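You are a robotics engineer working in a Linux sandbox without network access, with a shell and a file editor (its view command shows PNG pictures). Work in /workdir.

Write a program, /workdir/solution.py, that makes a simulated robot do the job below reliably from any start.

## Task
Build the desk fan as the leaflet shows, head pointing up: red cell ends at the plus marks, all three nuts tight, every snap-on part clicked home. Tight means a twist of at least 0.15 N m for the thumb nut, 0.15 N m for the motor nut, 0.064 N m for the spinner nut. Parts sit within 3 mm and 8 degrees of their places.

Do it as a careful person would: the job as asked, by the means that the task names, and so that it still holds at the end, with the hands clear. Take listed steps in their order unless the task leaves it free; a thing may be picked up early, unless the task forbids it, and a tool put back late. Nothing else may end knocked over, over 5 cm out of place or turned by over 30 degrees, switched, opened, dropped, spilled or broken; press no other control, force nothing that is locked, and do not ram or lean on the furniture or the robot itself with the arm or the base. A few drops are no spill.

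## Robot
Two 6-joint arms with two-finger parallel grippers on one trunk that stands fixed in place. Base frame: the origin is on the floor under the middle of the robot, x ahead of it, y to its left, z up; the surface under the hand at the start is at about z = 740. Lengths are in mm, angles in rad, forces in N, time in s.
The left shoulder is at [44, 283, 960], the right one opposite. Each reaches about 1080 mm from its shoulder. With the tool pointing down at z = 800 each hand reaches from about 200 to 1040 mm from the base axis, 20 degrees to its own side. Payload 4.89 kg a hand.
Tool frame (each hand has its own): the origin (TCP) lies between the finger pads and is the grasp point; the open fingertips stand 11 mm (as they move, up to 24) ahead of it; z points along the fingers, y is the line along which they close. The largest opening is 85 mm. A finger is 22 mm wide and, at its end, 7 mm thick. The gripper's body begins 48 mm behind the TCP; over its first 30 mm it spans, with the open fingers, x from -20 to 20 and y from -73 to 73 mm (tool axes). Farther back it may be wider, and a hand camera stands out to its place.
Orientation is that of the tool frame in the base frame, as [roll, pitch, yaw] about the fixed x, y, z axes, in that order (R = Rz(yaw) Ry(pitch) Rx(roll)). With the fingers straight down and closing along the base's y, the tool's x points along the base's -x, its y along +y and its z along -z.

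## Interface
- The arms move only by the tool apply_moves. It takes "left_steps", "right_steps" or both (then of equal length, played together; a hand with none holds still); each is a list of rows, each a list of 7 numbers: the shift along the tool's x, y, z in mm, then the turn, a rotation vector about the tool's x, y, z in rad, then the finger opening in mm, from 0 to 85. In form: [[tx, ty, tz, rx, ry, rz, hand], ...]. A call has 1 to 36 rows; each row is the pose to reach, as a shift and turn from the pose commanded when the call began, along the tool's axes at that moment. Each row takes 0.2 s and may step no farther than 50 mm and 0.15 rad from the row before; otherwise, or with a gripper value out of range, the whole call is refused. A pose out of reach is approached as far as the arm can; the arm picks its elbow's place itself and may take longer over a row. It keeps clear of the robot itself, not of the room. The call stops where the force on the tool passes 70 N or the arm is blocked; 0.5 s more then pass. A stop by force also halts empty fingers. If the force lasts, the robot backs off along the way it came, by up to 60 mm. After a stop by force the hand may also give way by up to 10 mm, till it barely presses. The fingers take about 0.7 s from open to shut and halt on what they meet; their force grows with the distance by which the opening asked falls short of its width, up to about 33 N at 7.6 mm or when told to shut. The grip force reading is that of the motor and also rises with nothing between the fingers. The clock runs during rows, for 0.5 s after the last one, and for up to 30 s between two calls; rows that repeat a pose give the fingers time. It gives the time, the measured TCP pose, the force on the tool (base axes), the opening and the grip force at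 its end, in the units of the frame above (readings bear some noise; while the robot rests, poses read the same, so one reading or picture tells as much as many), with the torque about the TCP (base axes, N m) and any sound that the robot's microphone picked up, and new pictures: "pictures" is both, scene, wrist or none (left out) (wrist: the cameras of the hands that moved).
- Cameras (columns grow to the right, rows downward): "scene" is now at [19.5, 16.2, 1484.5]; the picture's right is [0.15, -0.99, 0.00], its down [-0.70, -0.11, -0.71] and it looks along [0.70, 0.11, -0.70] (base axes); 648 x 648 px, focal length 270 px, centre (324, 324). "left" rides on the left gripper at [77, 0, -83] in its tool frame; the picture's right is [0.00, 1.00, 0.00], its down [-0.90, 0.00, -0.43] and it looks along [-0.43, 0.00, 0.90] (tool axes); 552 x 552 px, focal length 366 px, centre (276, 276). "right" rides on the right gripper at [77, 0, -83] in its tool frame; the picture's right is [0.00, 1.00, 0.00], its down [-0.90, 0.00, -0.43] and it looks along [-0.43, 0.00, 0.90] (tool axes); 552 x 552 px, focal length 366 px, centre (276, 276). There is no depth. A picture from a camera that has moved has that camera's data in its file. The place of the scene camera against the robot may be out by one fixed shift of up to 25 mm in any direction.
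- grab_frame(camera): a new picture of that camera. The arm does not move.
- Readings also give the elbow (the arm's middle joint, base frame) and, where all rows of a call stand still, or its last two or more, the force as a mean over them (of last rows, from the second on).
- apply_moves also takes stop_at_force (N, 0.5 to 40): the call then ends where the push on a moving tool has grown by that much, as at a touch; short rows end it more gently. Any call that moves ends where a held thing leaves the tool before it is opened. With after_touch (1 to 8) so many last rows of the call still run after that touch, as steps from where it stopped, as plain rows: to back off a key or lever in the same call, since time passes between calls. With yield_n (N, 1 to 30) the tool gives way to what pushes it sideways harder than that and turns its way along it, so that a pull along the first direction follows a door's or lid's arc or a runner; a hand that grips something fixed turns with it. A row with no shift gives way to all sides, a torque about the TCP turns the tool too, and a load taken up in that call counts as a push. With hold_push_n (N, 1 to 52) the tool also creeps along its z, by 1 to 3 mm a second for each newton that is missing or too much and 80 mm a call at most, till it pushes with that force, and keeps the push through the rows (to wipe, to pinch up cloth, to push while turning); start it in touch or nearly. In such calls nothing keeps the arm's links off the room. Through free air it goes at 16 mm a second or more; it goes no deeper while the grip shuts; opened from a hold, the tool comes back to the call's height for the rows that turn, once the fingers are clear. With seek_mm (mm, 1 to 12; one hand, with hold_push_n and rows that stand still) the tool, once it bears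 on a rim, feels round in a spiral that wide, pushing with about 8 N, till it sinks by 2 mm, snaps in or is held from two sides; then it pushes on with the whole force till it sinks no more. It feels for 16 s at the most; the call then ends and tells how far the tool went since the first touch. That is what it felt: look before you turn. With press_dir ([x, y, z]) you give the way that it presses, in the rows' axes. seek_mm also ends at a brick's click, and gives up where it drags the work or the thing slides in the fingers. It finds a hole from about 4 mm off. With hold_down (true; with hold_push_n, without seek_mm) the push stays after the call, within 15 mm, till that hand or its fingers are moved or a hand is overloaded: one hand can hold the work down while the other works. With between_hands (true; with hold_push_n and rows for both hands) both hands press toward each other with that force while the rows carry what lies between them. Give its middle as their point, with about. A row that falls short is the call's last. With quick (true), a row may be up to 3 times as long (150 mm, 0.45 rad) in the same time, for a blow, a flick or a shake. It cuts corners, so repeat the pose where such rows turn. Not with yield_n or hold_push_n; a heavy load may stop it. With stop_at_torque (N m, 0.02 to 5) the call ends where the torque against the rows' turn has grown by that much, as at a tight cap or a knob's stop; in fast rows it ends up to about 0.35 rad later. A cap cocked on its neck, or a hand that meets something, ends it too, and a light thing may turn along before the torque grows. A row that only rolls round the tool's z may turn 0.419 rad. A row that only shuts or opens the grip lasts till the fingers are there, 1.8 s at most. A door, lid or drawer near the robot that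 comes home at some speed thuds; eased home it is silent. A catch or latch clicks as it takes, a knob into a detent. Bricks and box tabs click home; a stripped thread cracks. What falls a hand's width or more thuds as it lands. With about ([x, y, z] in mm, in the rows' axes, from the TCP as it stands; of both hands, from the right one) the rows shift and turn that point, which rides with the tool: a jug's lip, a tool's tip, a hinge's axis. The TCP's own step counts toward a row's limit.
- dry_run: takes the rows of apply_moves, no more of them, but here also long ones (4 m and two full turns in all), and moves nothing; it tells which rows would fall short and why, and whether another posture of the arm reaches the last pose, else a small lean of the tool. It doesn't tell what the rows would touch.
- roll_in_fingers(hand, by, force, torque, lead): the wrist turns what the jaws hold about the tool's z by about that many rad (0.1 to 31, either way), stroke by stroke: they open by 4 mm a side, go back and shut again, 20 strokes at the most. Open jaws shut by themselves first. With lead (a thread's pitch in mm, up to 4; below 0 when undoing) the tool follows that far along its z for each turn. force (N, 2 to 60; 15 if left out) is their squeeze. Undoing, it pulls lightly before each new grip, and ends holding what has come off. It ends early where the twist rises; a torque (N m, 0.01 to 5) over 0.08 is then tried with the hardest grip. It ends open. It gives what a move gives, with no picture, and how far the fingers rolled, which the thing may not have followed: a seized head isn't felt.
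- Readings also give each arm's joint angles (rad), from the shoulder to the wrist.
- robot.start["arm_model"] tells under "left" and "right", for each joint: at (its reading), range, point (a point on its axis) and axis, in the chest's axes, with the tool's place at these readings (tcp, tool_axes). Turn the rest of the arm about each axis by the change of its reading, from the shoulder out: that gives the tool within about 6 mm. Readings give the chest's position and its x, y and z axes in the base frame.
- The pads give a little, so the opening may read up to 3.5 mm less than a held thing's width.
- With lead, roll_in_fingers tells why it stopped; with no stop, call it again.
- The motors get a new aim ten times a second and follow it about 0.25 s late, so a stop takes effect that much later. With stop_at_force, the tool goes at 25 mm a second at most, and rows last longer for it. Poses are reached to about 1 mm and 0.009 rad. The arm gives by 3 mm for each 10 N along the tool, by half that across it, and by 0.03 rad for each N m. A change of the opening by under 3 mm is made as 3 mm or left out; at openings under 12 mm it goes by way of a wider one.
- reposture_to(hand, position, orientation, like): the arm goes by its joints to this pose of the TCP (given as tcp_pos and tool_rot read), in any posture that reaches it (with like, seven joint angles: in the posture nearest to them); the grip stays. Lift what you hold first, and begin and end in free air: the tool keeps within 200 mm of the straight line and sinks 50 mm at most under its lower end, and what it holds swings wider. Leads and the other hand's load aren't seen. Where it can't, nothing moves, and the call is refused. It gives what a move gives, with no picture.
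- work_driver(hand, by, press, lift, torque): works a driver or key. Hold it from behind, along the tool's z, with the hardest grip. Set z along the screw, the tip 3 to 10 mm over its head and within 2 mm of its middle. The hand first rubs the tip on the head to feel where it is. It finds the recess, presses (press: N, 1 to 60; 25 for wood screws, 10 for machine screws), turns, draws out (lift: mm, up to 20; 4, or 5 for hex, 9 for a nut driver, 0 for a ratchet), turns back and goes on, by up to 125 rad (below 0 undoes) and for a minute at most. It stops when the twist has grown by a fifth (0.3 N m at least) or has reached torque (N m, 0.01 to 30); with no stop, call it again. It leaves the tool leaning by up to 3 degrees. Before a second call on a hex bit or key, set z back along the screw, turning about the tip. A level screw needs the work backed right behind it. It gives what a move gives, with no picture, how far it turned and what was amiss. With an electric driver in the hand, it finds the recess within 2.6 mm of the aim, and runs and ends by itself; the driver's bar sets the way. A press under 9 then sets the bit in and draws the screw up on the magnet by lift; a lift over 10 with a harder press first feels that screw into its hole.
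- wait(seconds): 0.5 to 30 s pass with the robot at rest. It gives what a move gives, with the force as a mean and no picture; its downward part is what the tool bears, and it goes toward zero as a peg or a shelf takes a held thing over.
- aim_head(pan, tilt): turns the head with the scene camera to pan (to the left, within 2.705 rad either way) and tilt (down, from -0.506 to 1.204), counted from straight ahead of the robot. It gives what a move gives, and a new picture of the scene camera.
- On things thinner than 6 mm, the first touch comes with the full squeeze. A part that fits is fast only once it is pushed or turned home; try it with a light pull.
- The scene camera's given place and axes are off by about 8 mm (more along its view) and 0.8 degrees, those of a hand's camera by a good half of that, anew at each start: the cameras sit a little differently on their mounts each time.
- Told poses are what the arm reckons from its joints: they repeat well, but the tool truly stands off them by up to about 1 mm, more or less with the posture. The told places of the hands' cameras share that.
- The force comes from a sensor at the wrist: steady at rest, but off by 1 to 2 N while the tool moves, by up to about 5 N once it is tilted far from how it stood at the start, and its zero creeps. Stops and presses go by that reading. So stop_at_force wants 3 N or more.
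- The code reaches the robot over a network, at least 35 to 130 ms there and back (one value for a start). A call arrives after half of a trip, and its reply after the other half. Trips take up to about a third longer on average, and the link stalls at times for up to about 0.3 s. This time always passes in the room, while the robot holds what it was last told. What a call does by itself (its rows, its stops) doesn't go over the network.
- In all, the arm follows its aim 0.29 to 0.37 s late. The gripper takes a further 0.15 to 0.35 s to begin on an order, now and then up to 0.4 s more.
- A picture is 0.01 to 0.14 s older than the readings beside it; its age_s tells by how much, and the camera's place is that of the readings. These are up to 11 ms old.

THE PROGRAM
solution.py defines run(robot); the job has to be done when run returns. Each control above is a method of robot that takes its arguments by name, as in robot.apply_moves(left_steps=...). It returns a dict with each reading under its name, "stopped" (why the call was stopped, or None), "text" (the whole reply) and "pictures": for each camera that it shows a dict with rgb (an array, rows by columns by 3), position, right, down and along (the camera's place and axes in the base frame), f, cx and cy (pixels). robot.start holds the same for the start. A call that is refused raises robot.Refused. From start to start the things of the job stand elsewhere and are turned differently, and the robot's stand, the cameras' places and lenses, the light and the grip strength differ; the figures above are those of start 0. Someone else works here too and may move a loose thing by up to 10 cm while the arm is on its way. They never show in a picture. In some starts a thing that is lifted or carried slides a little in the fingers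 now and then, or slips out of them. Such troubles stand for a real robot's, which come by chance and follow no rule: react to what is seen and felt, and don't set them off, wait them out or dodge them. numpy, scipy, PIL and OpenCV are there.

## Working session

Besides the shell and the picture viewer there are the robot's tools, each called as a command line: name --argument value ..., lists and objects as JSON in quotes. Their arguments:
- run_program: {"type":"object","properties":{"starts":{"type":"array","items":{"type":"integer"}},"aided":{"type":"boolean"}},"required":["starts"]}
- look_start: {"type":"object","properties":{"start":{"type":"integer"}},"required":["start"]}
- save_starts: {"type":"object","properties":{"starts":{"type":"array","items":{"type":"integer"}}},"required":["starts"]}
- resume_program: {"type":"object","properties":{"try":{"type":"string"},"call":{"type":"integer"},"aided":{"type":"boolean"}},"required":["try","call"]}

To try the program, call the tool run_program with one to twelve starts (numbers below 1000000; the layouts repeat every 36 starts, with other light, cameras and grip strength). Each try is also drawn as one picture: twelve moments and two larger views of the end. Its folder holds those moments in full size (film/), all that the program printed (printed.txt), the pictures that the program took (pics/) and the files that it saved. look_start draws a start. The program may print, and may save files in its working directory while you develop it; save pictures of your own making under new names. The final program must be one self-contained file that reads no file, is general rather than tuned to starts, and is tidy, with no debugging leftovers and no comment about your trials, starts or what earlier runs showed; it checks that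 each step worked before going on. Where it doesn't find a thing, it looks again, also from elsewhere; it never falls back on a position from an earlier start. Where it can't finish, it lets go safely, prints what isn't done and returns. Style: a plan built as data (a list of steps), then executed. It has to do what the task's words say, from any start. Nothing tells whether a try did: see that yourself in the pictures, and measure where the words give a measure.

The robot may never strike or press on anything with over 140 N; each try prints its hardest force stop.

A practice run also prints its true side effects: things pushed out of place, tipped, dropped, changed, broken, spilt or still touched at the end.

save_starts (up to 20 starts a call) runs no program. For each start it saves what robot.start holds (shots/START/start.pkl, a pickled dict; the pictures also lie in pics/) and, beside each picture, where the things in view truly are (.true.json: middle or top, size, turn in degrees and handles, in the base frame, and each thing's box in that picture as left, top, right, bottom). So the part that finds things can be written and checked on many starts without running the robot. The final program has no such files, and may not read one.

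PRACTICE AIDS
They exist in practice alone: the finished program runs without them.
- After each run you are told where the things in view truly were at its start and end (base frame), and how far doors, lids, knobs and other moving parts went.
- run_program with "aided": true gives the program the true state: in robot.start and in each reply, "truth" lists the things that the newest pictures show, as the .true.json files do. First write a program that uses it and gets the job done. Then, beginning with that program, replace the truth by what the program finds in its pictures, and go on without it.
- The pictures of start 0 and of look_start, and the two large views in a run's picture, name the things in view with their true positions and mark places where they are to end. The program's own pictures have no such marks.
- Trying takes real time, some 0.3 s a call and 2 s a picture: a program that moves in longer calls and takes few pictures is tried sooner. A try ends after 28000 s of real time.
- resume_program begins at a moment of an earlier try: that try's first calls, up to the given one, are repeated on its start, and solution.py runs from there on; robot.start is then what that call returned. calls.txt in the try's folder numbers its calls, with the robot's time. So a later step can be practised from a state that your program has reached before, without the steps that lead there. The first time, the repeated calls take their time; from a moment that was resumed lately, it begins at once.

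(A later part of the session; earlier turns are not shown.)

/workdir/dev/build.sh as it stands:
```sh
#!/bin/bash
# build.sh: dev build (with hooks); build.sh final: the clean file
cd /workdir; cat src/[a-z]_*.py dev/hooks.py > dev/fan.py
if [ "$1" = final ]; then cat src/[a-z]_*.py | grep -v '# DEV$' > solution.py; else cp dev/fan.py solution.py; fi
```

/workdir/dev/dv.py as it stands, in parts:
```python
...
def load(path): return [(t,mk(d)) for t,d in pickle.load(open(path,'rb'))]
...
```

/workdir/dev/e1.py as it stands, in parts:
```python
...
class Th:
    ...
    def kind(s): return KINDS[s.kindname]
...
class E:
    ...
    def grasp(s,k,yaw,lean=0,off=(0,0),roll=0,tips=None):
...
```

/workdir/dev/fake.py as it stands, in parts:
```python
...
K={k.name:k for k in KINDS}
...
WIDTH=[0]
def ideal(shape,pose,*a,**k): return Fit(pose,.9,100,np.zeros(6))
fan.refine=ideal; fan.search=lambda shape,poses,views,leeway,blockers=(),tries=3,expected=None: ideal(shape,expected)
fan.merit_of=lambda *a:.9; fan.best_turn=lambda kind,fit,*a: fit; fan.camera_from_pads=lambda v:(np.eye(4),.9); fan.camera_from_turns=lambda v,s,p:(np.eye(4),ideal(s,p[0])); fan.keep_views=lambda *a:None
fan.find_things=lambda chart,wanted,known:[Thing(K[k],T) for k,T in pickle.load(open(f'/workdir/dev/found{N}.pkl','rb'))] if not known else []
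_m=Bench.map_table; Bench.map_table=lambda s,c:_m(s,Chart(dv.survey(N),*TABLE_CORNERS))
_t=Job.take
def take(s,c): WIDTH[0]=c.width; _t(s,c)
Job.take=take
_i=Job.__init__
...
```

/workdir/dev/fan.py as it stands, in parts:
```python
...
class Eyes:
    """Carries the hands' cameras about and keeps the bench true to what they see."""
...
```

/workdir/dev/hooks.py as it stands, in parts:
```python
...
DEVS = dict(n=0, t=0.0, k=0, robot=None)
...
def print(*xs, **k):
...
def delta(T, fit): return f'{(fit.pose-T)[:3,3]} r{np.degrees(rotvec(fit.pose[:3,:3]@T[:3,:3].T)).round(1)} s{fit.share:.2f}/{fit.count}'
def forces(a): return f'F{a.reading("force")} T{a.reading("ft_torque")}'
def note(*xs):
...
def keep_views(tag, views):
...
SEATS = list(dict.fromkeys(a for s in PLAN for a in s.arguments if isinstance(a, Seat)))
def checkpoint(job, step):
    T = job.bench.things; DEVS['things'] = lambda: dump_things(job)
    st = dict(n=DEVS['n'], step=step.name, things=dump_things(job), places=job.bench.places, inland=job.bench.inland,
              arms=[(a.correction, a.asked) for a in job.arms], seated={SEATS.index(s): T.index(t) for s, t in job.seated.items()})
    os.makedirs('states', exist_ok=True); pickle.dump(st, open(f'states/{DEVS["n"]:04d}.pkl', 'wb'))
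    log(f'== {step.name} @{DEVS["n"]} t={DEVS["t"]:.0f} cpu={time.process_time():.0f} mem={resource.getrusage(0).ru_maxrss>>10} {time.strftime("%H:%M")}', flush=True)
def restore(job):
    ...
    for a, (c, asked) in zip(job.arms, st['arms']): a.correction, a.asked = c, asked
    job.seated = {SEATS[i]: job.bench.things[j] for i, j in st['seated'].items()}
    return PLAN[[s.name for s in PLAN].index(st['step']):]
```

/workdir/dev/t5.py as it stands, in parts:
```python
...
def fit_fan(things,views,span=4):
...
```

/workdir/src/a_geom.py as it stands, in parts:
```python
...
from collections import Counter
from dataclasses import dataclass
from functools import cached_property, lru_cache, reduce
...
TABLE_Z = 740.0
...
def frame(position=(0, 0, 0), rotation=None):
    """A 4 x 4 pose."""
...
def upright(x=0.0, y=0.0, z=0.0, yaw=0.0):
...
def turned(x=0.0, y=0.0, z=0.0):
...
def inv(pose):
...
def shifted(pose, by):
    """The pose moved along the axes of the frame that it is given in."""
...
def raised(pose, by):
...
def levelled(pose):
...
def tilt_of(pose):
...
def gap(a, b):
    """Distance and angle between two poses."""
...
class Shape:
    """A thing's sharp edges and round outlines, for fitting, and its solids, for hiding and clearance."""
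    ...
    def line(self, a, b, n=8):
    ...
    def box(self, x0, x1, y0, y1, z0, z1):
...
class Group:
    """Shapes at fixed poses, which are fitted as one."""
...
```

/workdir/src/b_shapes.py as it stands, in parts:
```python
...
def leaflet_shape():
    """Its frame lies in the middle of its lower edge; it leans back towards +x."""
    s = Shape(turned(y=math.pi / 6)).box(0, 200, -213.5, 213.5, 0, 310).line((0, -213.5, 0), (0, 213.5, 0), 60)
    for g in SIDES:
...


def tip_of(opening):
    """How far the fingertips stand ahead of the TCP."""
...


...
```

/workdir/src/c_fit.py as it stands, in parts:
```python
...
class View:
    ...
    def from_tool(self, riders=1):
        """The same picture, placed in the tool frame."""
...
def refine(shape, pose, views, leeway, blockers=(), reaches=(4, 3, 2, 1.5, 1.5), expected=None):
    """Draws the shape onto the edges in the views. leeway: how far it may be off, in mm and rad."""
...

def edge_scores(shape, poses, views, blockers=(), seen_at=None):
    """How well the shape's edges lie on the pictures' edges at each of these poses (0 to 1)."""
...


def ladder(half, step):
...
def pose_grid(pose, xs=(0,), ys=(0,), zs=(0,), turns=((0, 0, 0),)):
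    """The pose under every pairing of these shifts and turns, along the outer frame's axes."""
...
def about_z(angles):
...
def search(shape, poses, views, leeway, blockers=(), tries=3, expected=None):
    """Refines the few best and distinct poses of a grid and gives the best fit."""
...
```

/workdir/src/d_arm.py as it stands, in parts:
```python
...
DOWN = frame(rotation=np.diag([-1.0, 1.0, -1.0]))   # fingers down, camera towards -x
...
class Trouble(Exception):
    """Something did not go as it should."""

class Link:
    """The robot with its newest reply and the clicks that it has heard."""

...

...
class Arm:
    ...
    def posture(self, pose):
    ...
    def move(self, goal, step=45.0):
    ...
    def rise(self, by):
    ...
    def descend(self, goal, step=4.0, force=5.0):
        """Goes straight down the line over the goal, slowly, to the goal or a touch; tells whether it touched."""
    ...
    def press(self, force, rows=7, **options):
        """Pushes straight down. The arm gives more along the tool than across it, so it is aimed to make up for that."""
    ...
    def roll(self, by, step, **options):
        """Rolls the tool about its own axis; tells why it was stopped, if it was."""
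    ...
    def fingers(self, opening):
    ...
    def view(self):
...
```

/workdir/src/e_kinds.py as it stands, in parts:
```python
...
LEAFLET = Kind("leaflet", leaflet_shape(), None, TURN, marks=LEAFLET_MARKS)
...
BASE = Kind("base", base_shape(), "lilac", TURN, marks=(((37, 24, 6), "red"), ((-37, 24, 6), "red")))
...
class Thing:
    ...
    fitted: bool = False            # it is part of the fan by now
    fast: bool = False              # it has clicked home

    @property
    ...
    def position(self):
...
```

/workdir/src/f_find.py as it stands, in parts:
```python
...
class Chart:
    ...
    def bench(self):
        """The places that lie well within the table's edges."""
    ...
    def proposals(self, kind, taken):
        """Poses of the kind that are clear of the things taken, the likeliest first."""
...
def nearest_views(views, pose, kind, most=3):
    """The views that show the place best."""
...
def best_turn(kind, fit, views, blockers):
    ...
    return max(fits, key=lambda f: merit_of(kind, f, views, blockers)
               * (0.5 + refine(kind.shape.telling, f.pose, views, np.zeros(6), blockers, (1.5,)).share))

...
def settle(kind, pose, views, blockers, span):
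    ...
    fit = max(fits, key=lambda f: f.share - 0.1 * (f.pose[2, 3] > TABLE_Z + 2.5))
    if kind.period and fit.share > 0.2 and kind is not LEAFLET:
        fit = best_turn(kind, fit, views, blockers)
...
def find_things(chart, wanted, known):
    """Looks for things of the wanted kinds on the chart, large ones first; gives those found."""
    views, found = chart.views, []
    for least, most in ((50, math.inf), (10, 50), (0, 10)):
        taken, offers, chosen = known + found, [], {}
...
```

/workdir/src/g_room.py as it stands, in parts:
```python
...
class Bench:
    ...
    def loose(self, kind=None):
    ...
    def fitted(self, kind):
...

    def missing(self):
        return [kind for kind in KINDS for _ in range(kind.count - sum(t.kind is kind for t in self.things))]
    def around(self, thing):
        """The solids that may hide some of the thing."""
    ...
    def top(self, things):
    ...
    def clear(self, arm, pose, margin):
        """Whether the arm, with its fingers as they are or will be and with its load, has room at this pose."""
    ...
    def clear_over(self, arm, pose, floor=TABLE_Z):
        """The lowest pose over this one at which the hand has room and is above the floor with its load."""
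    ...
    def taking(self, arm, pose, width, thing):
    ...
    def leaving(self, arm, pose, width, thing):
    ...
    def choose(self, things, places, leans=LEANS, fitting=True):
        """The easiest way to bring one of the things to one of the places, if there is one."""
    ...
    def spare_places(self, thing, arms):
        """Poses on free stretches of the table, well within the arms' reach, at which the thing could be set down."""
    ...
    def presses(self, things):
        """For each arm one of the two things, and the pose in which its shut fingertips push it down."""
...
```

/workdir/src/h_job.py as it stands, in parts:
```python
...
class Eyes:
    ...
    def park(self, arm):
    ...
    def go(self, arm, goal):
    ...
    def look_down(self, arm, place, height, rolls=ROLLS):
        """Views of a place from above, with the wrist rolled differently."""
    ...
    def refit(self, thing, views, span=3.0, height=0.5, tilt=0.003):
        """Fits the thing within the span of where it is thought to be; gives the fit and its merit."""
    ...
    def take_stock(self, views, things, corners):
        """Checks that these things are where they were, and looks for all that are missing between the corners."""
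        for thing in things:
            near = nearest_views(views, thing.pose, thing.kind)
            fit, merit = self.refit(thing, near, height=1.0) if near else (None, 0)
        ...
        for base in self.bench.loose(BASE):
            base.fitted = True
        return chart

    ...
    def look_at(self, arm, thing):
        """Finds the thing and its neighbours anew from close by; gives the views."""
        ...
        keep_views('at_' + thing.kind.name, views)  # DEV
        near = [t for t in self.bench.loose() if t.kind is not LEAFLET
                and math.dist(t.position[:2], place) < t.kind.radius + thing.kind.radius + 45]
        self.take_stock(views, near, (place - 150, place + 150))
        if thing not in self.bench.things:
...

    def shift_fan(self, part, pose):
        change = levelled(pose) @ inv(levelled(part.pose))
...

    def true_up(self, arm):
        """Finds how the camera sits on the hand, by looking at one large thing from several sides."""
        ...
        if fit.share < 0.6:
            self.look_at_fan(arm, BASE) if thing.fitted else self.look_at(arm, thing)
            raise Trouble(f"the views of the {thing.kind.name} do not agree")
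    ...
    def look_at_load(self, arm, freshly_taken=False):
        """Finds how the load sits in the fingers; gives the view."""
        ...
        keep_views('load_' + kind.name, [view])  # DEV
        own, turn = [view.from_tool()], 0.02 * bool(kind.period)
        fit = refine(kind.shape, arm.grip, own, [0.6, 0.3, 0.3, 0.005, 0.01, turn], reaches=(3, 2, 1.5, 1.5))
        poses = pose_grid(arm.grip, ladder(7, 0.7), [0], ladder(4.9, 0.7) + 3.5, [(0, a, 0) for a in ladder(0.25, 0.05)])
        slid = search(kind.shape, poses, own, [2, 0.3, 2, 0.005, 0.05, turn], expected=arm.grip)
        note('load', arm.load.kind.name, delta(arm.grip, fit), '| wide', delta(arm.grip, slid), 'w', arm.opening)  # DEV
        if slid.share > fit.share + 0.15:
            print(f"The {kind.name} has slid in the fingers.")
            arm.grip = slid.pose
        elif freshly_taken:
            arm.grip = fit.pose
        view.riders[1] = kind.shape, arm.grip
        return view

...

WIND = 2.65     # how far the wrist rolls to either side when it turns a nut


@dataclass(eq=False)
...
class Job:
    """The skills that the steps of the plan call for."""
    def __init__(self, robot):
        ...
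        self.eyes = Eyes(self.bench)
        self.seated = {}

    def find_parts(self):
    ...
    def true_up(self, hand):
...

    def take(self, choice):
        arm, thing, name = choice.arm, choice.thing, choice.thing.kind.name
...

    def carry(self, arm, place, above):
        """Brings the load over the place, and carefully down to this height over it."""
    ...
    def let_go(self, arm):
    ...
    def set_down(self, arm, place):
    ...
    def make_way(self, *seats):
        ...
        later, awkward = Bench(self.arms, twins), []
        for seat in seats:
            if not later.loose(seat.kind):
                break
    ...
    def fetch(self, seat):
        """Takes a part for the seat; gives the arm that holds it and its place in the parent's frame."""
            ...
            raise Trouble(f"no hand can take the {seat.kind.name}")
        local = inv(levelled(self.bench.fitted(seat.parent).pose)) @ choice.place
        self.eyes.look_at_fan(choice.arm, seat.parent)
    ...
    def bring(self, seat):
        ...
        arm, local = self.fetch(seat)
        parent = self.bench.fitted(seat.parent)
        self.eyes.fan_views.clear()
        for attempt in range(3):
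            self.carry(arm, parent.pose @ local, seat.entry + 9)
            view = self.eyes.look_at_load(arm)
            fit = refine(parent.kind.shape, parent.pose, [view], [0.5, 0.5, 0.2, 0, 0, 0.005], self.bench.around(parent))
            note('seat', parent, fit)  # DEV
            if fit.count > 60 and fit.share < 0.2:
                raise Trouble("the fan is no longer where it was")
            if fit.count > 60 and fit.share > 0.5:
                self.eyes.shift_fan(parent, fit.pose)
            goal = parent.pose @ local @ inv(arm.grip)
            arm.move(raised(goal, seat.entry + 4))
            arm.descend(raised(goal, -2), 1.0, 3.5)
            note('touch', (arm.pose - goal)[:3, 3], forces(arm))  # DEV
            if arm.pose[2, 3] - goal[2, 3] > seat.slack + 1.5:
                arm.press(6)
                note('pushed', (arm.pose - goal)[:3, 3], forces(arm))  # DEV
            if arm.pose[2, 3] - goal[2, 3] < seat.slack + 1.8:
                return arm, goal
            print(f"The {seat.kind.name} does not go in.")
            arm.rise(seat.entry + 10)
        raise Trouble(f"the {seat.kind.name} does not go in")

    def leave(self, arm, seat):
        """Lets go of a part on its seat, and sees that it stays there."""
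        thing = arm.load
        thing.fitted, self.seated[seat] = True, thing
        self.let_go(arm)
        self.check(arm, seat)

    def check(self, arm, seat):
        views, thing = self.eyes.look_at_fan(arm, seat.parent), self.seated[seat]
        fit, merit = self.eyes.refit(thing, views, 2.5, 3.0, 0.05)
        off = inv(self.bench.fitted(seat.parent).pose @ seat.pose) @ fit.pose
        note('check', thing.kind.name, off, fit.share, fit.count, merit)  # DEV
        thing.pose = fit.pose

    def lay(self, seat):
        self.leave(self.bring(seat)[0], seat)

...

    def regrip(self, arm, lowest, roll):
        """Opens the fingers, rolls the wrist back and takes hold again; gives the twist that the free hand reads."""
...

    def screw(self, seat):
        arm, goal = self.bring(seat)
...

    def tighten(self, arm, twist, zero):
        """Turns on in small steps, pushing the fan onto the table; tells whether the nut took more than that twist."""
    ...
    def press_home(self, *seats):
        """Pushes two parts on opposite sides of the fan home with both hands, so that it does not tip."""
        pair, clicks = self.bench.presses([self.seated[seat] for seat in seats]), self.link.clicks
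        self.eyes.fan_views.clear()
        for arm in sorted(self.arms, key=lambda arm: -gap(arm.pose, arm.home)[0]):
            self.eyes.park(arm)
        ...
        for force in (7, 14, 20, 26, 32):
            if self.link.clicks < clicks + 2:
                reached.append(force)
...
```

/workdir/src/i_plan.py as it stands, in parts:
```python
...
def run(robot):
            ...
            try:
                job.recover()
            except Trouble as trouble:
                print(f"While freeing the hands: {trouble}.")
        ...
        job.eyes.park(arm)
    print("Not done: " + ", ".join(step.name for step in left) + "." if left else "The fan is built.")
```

```bash
cd /workdir && python - <<'E'
def sub(p,a,b,n=1):
    s=open(p).read(); assert s.count(a)>=1,(p,a); open(p,'w').write(s.replace(a,b) if n==0 else s.replace(a,b,n))
def between(p,a,b,new):
    s=open(p).read(); i=s.index(a); j=s.index(b,i) if b else len(s); open(p,'w').write(s[:i]+new+s[j:])
# leaflet by colour only
sub('src/f_find.py'," and kind is not LEAFLET:",":")
sub('src/f_find.py',"""    views, found = chart.views, []
""","""    views, found = chart.views, [Thing(LEAFLET, pose) for pose in islice(chart.proposals(LEAFLET, []), LEAFLET in wanted)]
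    wanted = [kind for kind in wanted if kind is not LEAFLET]
""")
between('src/b_shapes.py',"    s = Shape(turned(y=math.pi / 6)).box(0, 200","def tip_of","""    return Shape(turned(y=math.pi / 6)).box(0, 200, -215, 215, 0, 310).line((0, -215, 0), (0, 215, 0), 60)


""")
sub('src/e_kinds.py',"    fast: bool = False              # it has clicked home\n","    fast: bool = False              # it is pushed or turned home\n")
sub('src/g_room.py','''    def missing(self):''','''    def whole_fan(self):
        """The fan as one shape, its pose, and the solids that may hide some of it."""
        base = self.fitted(BASE)
        return (Group((thing.kind.shape, inv(base.pose) @ thing.pose) for thing in self.fan()), base.pose,
                [thing.solid for thing in self.loose() if gap(thing.pose, base.pose)[0] < thing.kind.radius + 160])

    def shift_fan(self, pose):
        change = levelled(pose) @ inv(self.fitted(BASE).pose)
        for thing in self.fan():
            thing.pose = change @ thing.pose

    def missing(self):''')
p='src/h_job.py'
sub(p,"""        for thing in things:
            near = nearest_views(views, thing.pose, thing.kind)""","""        for thing in (thing for thing in things if thing.kind is not LEAFLET):
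            near = nearest_views(views, thing.pose, thing.kind)""")
sub(p,"""        near = [t for t in self.bench.loose() if t.kind is not LEAFLET
                and math.dist(t.position[:2], place) < t.kind.radius + thing.kind.radius + 45]
""","""        near = [t for t in self.bench.loose() if math.dist(t.position[:2], place) < t.kind.radius + thing.kind.radius + 45]
""")
sub(p,"            base.fitted = True\n","            base.pose, base.fitted = levelled(base.pose), True\n")
between(p,"    def shift_fan(self, part, pose):","    def true_up(self, arm):",'''    def fit_fan(self, views, span):
        """Fits the fan as a whole, shifted within the span and, if that looks clearly better, turned."""
        fan, pose, blockers = self.bench.whole_fan()
        leeway, shifts, yaws = [1, 1, 0.3, 0, 0, 0.01], ladder(span, 1.0), ladder(math.pi / 2, 0.012)
        moved = search(fan, pose_grid(pose, shifts, shifts), views, leeway, blockers, 2, pose)
        scores = edge_scores(fan.telling, pose_grid(moved.pose, turns=about_z(yaws)), views, blockers)
        spun = search(fan, pose_grid(moved.pose @ turned(z=yaws[scores.argmax()]), ladder(2, 1), ladder(2, 1)), views,
                      leeway, blockers, 1)
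        shares = [fit.share + share_at(fan.telling, fit.pose, views, blockers) for fit in (moved, spun)]
        note('fan', self.bench.fitted(BASE), moved, 'spun', spun, np.round(shares, 2))  # DEV
        return spun if shares[1] > shares[0] + 0.08 else moved

    def look_at_fan(self, arm):
        """Finds the fan anew, as this arm sees it; gives the views."""
        for height, span in ((70, 4), (150, 110), (70, 4)):
            if arm in self.fan_views:
                return self.fan_views[arm]
            views = self.look_down(arm, self.bench.fitted(BASE).position, self.bench.top(self.bench.fan()) + height)
            keep_views('fan', views)  # DEV
            fit = self.fit_fan(views, span)
            if fit.share > 0.35:
                self.bench.shift_fan(fit.pose)
                self.fan_views = {arm: views} if span < 10 else {}
        if not self.fan_views:
            raise Trouble("the fan is not to be seen")
        return self.fan_views[arm]

    def steady(self, thing, views, place):
        """Fits a part of the fan closely, given that it is level and near this place."""
        leeway = [0.7, 0.7, 0.4, 0, 0, 0.015 * bool(thing.kind.period)]
        fit = refine(thing.kind.shape, levelled(thing.pose), views, leeway, self.bench.around(thing), (2, 1.5, 1.5), place)
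        note('steady', thing.kind.name, delta(place, fit))  # DEV
        thing.pose = levelled(fit.pose)

''')
sub(p,'''        for height, span in ((70, 4), (150, 110), (70, 4)):
            if arm in self.fan_views:
                return self.fan_views[arm]
            views = self.look_down(arm, self.bench.fitted(BASE).position, self.bench.top(self.bench.fan()) + height)
            keep_views('fan', views)  # DEV
            fit = self.fit_fan(views, span)
            if fit.share > 0.35:
                self.bench.shift_fan(fit.pose)
                self.fan_views = {arm: views} if span < 10 else {}
        if not self.fan_views:
            raise Trouble("the fan is not to be seen")
        return self.fan_views[arm]
''','''        for height, span in ((70, 4), (150, 110), (70, 4)):
            if arm not in self.fan_views:
                self.fan_views.clear()
                views = self.look_down(arm, self.bench.fitted(BASE).position, self.bench.top(self.bench.fan()) + height)
                keep_views('fan', views)  # DEV
                fit = self.fit_fan(views, span)
                if fit.share > 0.35:
                    self.bench.shift_fan(fit.pose)
                    self.fan_views = {arm: views} if span < 10 else {}
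        if arm not in self.fan_views:
            raise Trouble("the fan is not to be seen")
        return self.fan_views[arm]
''')
sub(p,"self.look_at_fan(arm, BASE) if thing.fitted","self.look_at_fan(arm) if thing.fitted")
between(p,"        own, turn = [view.from_tool()]","        view.riders[1]",'''        own, turn = [view.from_tool()], 0.02 * bool(kind.period)
        fit = refine(kind.shape, arm.grip, own, [0.6, 0.3, 0.5, 0.005, 0.01, turn], reaches=(3, 2, 1.5, 1.5))
        poses = pose_grid(arm.grip, ladder(7, 0.7), [0], ladder(4.9, 0.7) + 3.5, [(0, a, 0) for a in ladder(0.25, 0.05)])
        slid = search(kind.shape, poses, own, [2, 0.3, 2, 0.005, 0.05, turn], expected=arm.grip)
        note('load', arm.load.kind.name, delta(arm.grip, fit), '| wide', delta(arm.grip, slid), 'w', arm.opening)  # DEV
        if slid.share > max(fit.share + 0.18, 0.55):
            if np.any(np.array(gap(slid.pose, arm.grip)) > (2.5, 0.07)):
                print(f"The {kind.name} has slid in the fingers.")
            arm.grip = slid.pose
        elif freshly_taken:
            arm.grip = fit.pose
''')
sub('src/c_fit.py','''def edge_scores(''','''def share_at(shape, pose, views, blockers=()):
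    return refine(shape, pose, views, np.zeros(6), blockers, (1.5,)).share


def edge_scores(''')
sub('src/f_find.py',"(0.5 + refine(kind.shape.telling, f.pose, views, np.zeros(6), blockers, (1.5,)).share))","(0.5 + share_at(kind.shape.telling, f.pose, views, blockers)))")
sub(p,"        self.seated = {}\n","        self.seated = {}        # the thing on each seat\n        self.silence = {}       # for each kind, the clicks heard before the first such part came to the fan\n")
between(p,"    def take(self, choice):","    def carry(self",'''    def grasp(self, choice):
        arm, thing, name = choice.arm, choice.thing, choice.thing.kind.name
        goal = thing.pose @ choice.hold
        cost, arm.asked = self.bench.taking(arm, goal, choice.width, thing)
        if cost == math.inf:
            raise Trouble(f"there is no room to take the {name} that way")
        self.eyes.go(arm, self.bench.clear_over(arm, goal, self.bench.top(self.bench.loose() + [thing]) + 10))
        if arm.descend(raised(goal, 12)) or arm.descend(goal, 2.0, 4.0):
            raise Trouble(f"the fingers met something on their way to the {name}")
        arm.move(goal)
        off = (inv(arm.pose) @ goal)[:3, 3] * [1, 0, 1]
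        width = arm.fingers(0)
        note('gripped', width, 'off', off, 'open', cost, forces(arm))  # DEV
        if not -3.5 < width - choice.width < 1.5:
            raise Trouble(f"the fingers did not close on the {name}")
        arm.load, arm.width, arm.grip = thing, width, shifted(inv(choice.hold), off)

    def take(self, choice):
        note('take', choice.arm.name, choice.thing, f'cost {choice.cost:.1f} taking {choice.taking:.1f} lean {math.degrees(tilt_of(choice.hold @ DOWN)):.0f} w {choice.width}')  # DEV
        self.eyes.look_at(choice.arm, choice.thing)
        self.grasp(choice)
        choice.arm.rise(40)
        self.eyes.look_at_load(choice.arm, freshly_taken=True)

''')
between(p,"        local = inv(levelled(self.bench.fitted(seat.parent).pose)) @ choice.place","    def regrip(",'''        parent = self.bench.fitted(seat.parent)
        local = inv(parent.pose) @ choice.place
        self.eyes.steady(parent, self.eyes.look_at_fan(choice.arm), parent.pose)
        self.take(choice)
        return choice.arm, local

    def bring(self, seat):
        """Brings a part onto its seat and keeps hold of it; gives the arm and the tool's pose with the part home."""
        arm, local = self.fetch(seat)
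        parent = self.bench.fitted(seat.parent)
        self.eyes.fan_views.clear()
        self.silence.setdefault(seat.kind, self.link.clicks)
        for miss in MISSES:
            self.carry(arm, parent.pose @ local, seat.entry + 9)
            view, (fan, pose, blockers) = self.eyes.look_at_load(arm), self.bench.whole_fan()
            fit = refine(fan, pose, [view], [0.4, 0.4, 0.2, 0, 0, 0.004], blockers)
            note('seat', self.bench.fitted(BASE), fit)  # DEV
            if fit.count > 60 and fit.share < 0.2:
                raise Trouble("the fan is no longer where it was")
            if fit.count > 60 and fit.share > 0.45:
                self.bench.shift_fan(fit.pose)
            goal = shifted(parent.pose @ local @ inv(arm.grip), (*miss, 0))
            arm.move(raised(goal, seat.entry + 4))
            arm.descend(raised(goal, -2), 1.0, 3.5)
            note('touch', (arm.pose - goal)[:3, 3], forces(arm))  # DEV
            if arm.pose[2, 3] - goal[2, 3] > seat.slack + 1.5:
                arm.press(6)
                note('pushed', (arm.pose - goal)[:3, 3], forces(arm))  # DEV
            if arm.pose[2, 3] - goal[2, 3] < seat.slack + 1.8:
                return arm, goal
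            print(f"The {seat.kind.name} does not go in yet.")
            arm.rise(seat.entry + 10)
        raise Trouble(f"the {seat.kind.name} does not go in")

    def clicks(self, kind):
        return self.link.clicks - self.silence[kind]

    def occupy(self, seat, thing):
        thing.fitted, self.seated[seat] = True, thing

    def check(self, seat):
        """Sees that the part sits on its seat."""
        arm = next(iter(self.eyes.fan_views), None) or max(self.arms, key=lambda arm: gap(arm.pose, arm.home)[0])
        views, thing = self.eyes.look_at_fan(arm), self.seated[seat]
        place = min(seat.places(self.bench), key=lambda place: gap(place, thing.pose)[1])
        fit, merit = self.eyes.refit(thing, views, 2.5, 3.0, 0.05)
        note('check', thing.kind.name, inv(place) @ fit.pose, fit.share, fit.count, merit, 'was', inv(place) @ thing.pose)  # DEV
        thing.pose = fit.pose
        self.eyes.steady(thing, views, raised(place, np.clip(fit.pose[2, 3] - place[2, 3], 0, seat.slack)))

    def lay(self, seat):
        if seat not in self.seated:
            arm = self.bring(seat)[0]
            self.occupy(seat, arm.load)
            self.let_go(arm)
        self.check(seat)

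    def snap(self, seat):
        if seat not in self.seated:
            arm, goal = self.bring(seat)
            for force in (12, 20, 27, 34):
                if not self.clicks(seat.kind):
                    arm.press(force)
                    note('press', force, (arm.pose - goal)[:3, 3], forces(arm))  # DEV
            if self.clicks(seat.kind):
                self.occupy(seat, arm.load)
            arm.press(1.5)
            if seat not in self.seated:
                raise Trouble(f"the {seat.kind.name} does not click home")
            self.let_go(arm)
        self.check(seat)

''')
between(p,"    def screw(self, seat):","    def tighten(",'''    def take_again(self, seat):
        """Takes hold of a nut that is on its thread; gives the arm and the tool's pose with the nut home."""
        nut = self.seated[seat]
        self.check(seat)
        choice = self.bench.choose([nut], [nut.pose], seat.leans)
        if not choice:
            raise Trouble(f"no hand can take the {seat.kind.name}")
        self.grasp(choice)
        self.eyes.fan_views.clear()
        return choice.arm, raised(choice.arm.pose, seat.places(self.bench)[0][2, 3] - nut.pose[2, 3])

    def screw(self, seat):
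        if seat not in self.seated or not self.seated[seat].fast:
            arm, goal = self.take_again(seat) if seat in self.seated else self.bring(seat)
            self.occupy(seat, arm.load)
            for stroke in range(14):
                stopped = arm.roll(arm.posture(arm.pose).roll + WIND, 0.15, hold_push_n=5, stop_at_torque=0.62 * seat.twist)
                note('stroke', stroke, round(arm.posture(arm.pose).roll, 2), (arm.pose - goal)[:3, 3], forces(arm))  # DEV
                zero = self.regrip(arm, goal[2, 3], 1.0 if stopped else WIND)
                if stopped and self.tighten(arm, seat.twist, zero):
                    break
            else:
                raise Trouble(f"the {seat.kind.name} does not get tight")
            arm.load.fast = True
            self.let_go(arm)
        self.check(seat)

''')
between(p,"        pair, clicks = self.bench.presses(","        for arm in sorted(self.arms",'''        self.check(seats[0])
        pair = self.bench.presses([self.seated[seat] for seat in seats])
        self.eyes.fan_views.clear()
''')
sub(p,"            if self.link.clicks < clicks + 2:","            if self.clicks(seats[0].kind) < 2:")
between(p,"        for seat in seats:\n            self.check(self.arms[0], seat)",None,'''        if self.clicks(seats[0].kind) < 2:
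            raise Trouble(f"a {seats[0].kind.name} does not click home")
        for seat in seats:
            self.check(seat)

    def put_away(self, arm):
        """Sets the load down on a spare place or, failing that, on whatever lies under it."""
        places = sorted(self.bench.spare_places(arm.load, [arm]),
                        key=lambda place: self.bench.leaving(arm, place @ inv(arm.grip), arm.width, arm.load)[0])
        for place in places[::5]:
            with reporting():
                if arm.load:
                    self.set_down(arm, place)
        if arm.load:
            arm.descend(upright(*arm.pose[:2, 3], TABLE_Z) @ frame(rotation=arm.pose[:3, :3]))
            self.let_go(arm)

    def recover(self):
        """Frees the hands: what they hold is set down, and they rise clear."""
        self.eyes.fan_views.clear()
        for arm in self.arms:
            if arm.load and not arm.load.fitted:
                self.put_away(arm)
            elif arm.load:
                self.let_go(arm)
            elif gap(arm.pose, arm.home)[0] > 5:
                if arm.asked == 0 and arm.opening > 2:
                    arm.fingers(arm.opening + 8)
                arm.rise(35)
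''')
sub(p,"WIND = 2.65     # how far the wrist rolls to either side when it turns a nut\n","""WIND = 2.65     # how far the wrist rolls to either side when it turns a nut
MISSES = ((0, 0), (0, 0), (1, 0), (-1, 0), (0, 1), (0, -1))     # how far beside its seat a part is tried
""")
sub('src/d_arm.py','''class Link:''','''@contextmanager
def reporting():
    """Prints a trouble and goes on."""
    try:
        yield
    except Trouble as trouble:
        print(f"Trouble: {trouble}.")


class Link:''')
sub('src/a_geom.py',"from dataclasses","from contextlib import contextmanager\nfrom dataclasses")
between('src/i_plan.py',"            try:\n                job.recover()","    print(\"Not done",'''            with reporting():
                job.recover()
    for arm in job.arms:
        with reporting():
            job.eyes.park(arm)
''')
sub('dev/hooks.py',"seated={SEATS","silence={k.name: v - job.link.clicks for k, v in job.silence.items()}, seated={SEATS")
sub('dev/hooks.py',"    job.seated = {","    job.silence = {K[k]: v for k, v in st.get('silence', {}).items()}\n    job.seated = {")
sub('dev/fake.py',"fan.merit_of=lambda *a:.9;","fan.edge_scores=lambda s,p,*a:np.ones(len(p)); fan.merit_of=lambda *a:.9;")
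sub('dev/fake.py',"ideal(shape,expected)","ideal(shape,poses[len(poses)//2] if expected is None else expected)")
sub('dev/fake.py',"_t=Job.take\ndef take(s,c): WIDTH[0]=c.width; _t(s,c)\nJob.take=take","_t=Job.grasp\ndef take(s,c): WIDTH[0]=c.width; _t(s,c)\nJob.grasp=take")
E
dev/build.sh; cd dev; python - <<'E'
from dv import *
for N,T in ((4,upright(885,210,740)),(11,upright(950,82.5,740))):
    L=[(k,T if k=='leaflet' else p) for k,p in pickle.load(open(f'found{N}.pkl','rb'))]; pickle.dump(L,open(f'found{N}.pkl','wb'))
E
(python fake.py 4 11 & python fake.py 1 0; wait) 2>&1 | cut -c1-170
```

```text
#### start 4
#### start 1
  [151] ! heard: snap
  [178] ! heard: snap
  [205] ! heard: snap
  [405] presser left (598.0,218.5,891.0 y-123.4 t170.3) 57.33
  [406] presser right (585.8,40.7,889.7 y-93.4 t150.2) 57.33
  [407] presser left (598.0,218.5,891.0 y-123.4 t170.3) 57.33
  [408] presser right (585.8,40.7,889.7 y-93.4 t150.2) 57.33
  [416] ! heard: snap
  [417] ! heard: snap
  [727] presser left (504.6,135.3,901.8 y176.6 t150.2) 72.90
  [728] presser right (676.4,127.2,903.1 y-138.4 t170.3) 72.90
  [729] presser left (504.6,135.3,901.8 y176.6 t150.2) 72.90
  [730] presser right (676.4,127.2,903.1 y-138.4 t170.3) 72.90
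  [738] ! heard: snap
  [739] ! heard: snap
  [781] ! heard: snap
The fan is built.
t 1382 calls 791 pics 196 cpu 36
#### start 11
  [151] ! heard: snap
  [178] ! heard: snap
  [206] ! heard: snap
  [400] presser left (633.0,274.2,890.9 y-115.1 t170.3) 57.33
  [401] presser right (646.8,96.6,889.7 y-85.1 t150.2) 57.33
  [402] presser left (633.0,274.2,890.9 y-115.1 t170.3) 57.33
  [403] presser right (646.8,96.6,889.7 y-85.1 t150.2) 57.33
  [411] ! heard: snap
  [412] ! heard: snap
  [708] presser left (552.7,178.3,901.8 y-175.1 t150.2) 68.81
  [709] presser right (723.9,195.3,903.0 y-130.1 t170.3) 68.81
  [710] presser left (552.7,178.3,901.8 y-175.1 t150.2) 68.81
  [711] presser right (723.9,195.3,903.0 y-130.1 t170.3) 68.81
  [719] ! heard: snap
  [720] ! heard: snap
  [762] ! heard: snap
The fan is built.
t 1365 calls 772 pics 187 cpu 41
#### start 0
  [153] ! heard: snap
  [187] ! heard: snap
  [221] ! heard: snap
  [429] presser left (698.6,173.4,890.7 y-119.8 t170.3) 57.33
  [430] presser right (697.6,-4.8,889.4 y-89.8 t150.2) 57.33
  [431] presser left (698.6,173.4,890.7 y-119.8 t170.3) 57.33
  [432] presser right (697.6,-4.8,889.4 y-89.8 t150.2) 57.33
  [440] ! heard: snap
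  [441] ! heard: snap
  [751] presser left (610.6,84.5,901.5 y-179.8 t150.2) 52.10
  [752] presser right (783.1,86.5,902.8 y-149.8 t170.3) 52.10
  [753] presser left (610.6,84.5,901.5 y-179.8 t150.2) 52.10
  [754] presser right (783.1,86.5,902.8 y-149.8 t170.3) 52.10
  [762] ! heard: snap
  [763] ! heard: snap
  [798] ! heard: snap
The fan is built.
t 1433 calls 808 pics 202 cpu 34
  [151] ! heard: snap
  [178] ! heard: snap
  [206] ! heard: snap
  [233] set down motor nut(610.0,270.0,736.0 y0.0 t0.0)
  [404] presser left (746.9,210.8,890.5 y-120.8 t170.3) 57.33
  [405] presser right (742.7,32.7,889.2 y-90.8 t150.2) 57.33
  [406] presser left (746.9,210.8,890.5 y-120.8 t170.3) 57.33
  [407] presser right (742.7,32.7,889.2 y-90.8 t150.2) 57.33
  [415] ! heard: snap
  [416] ! heard: snap
  [714] presser left (829.3,118.8,902.6 y134.2 t170.3) 50.55
  [715] presser right (657.4,123.5,901.3 y179.2 t150.2) 50.55
  [716] presser left (829.3,118.8,902.6 y134.2 t170.3) 50.55
  [717] presser right (657.4,123.5,901.3 y179.2 t150.2) 50.55
  [725] ! heard: snap
  [726] ! heard: snap
  [768] ! heard: snap
The fan is built.
t 1378 calls 778 pics 185 cpu 33
```

```bash
cd /workdir && python - <<'E'
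p='dev/hooks.py'; s=open(p).read()
s=s.replace("st = dict(n=DEVS['n'],","st = dict(truth=DEVS.get('truth'), n=DEVS['n'],")
open(p,'w').write(s)
E
rm -f dev/resume.txt; dev/build.sh
```

```text
(no output)
```

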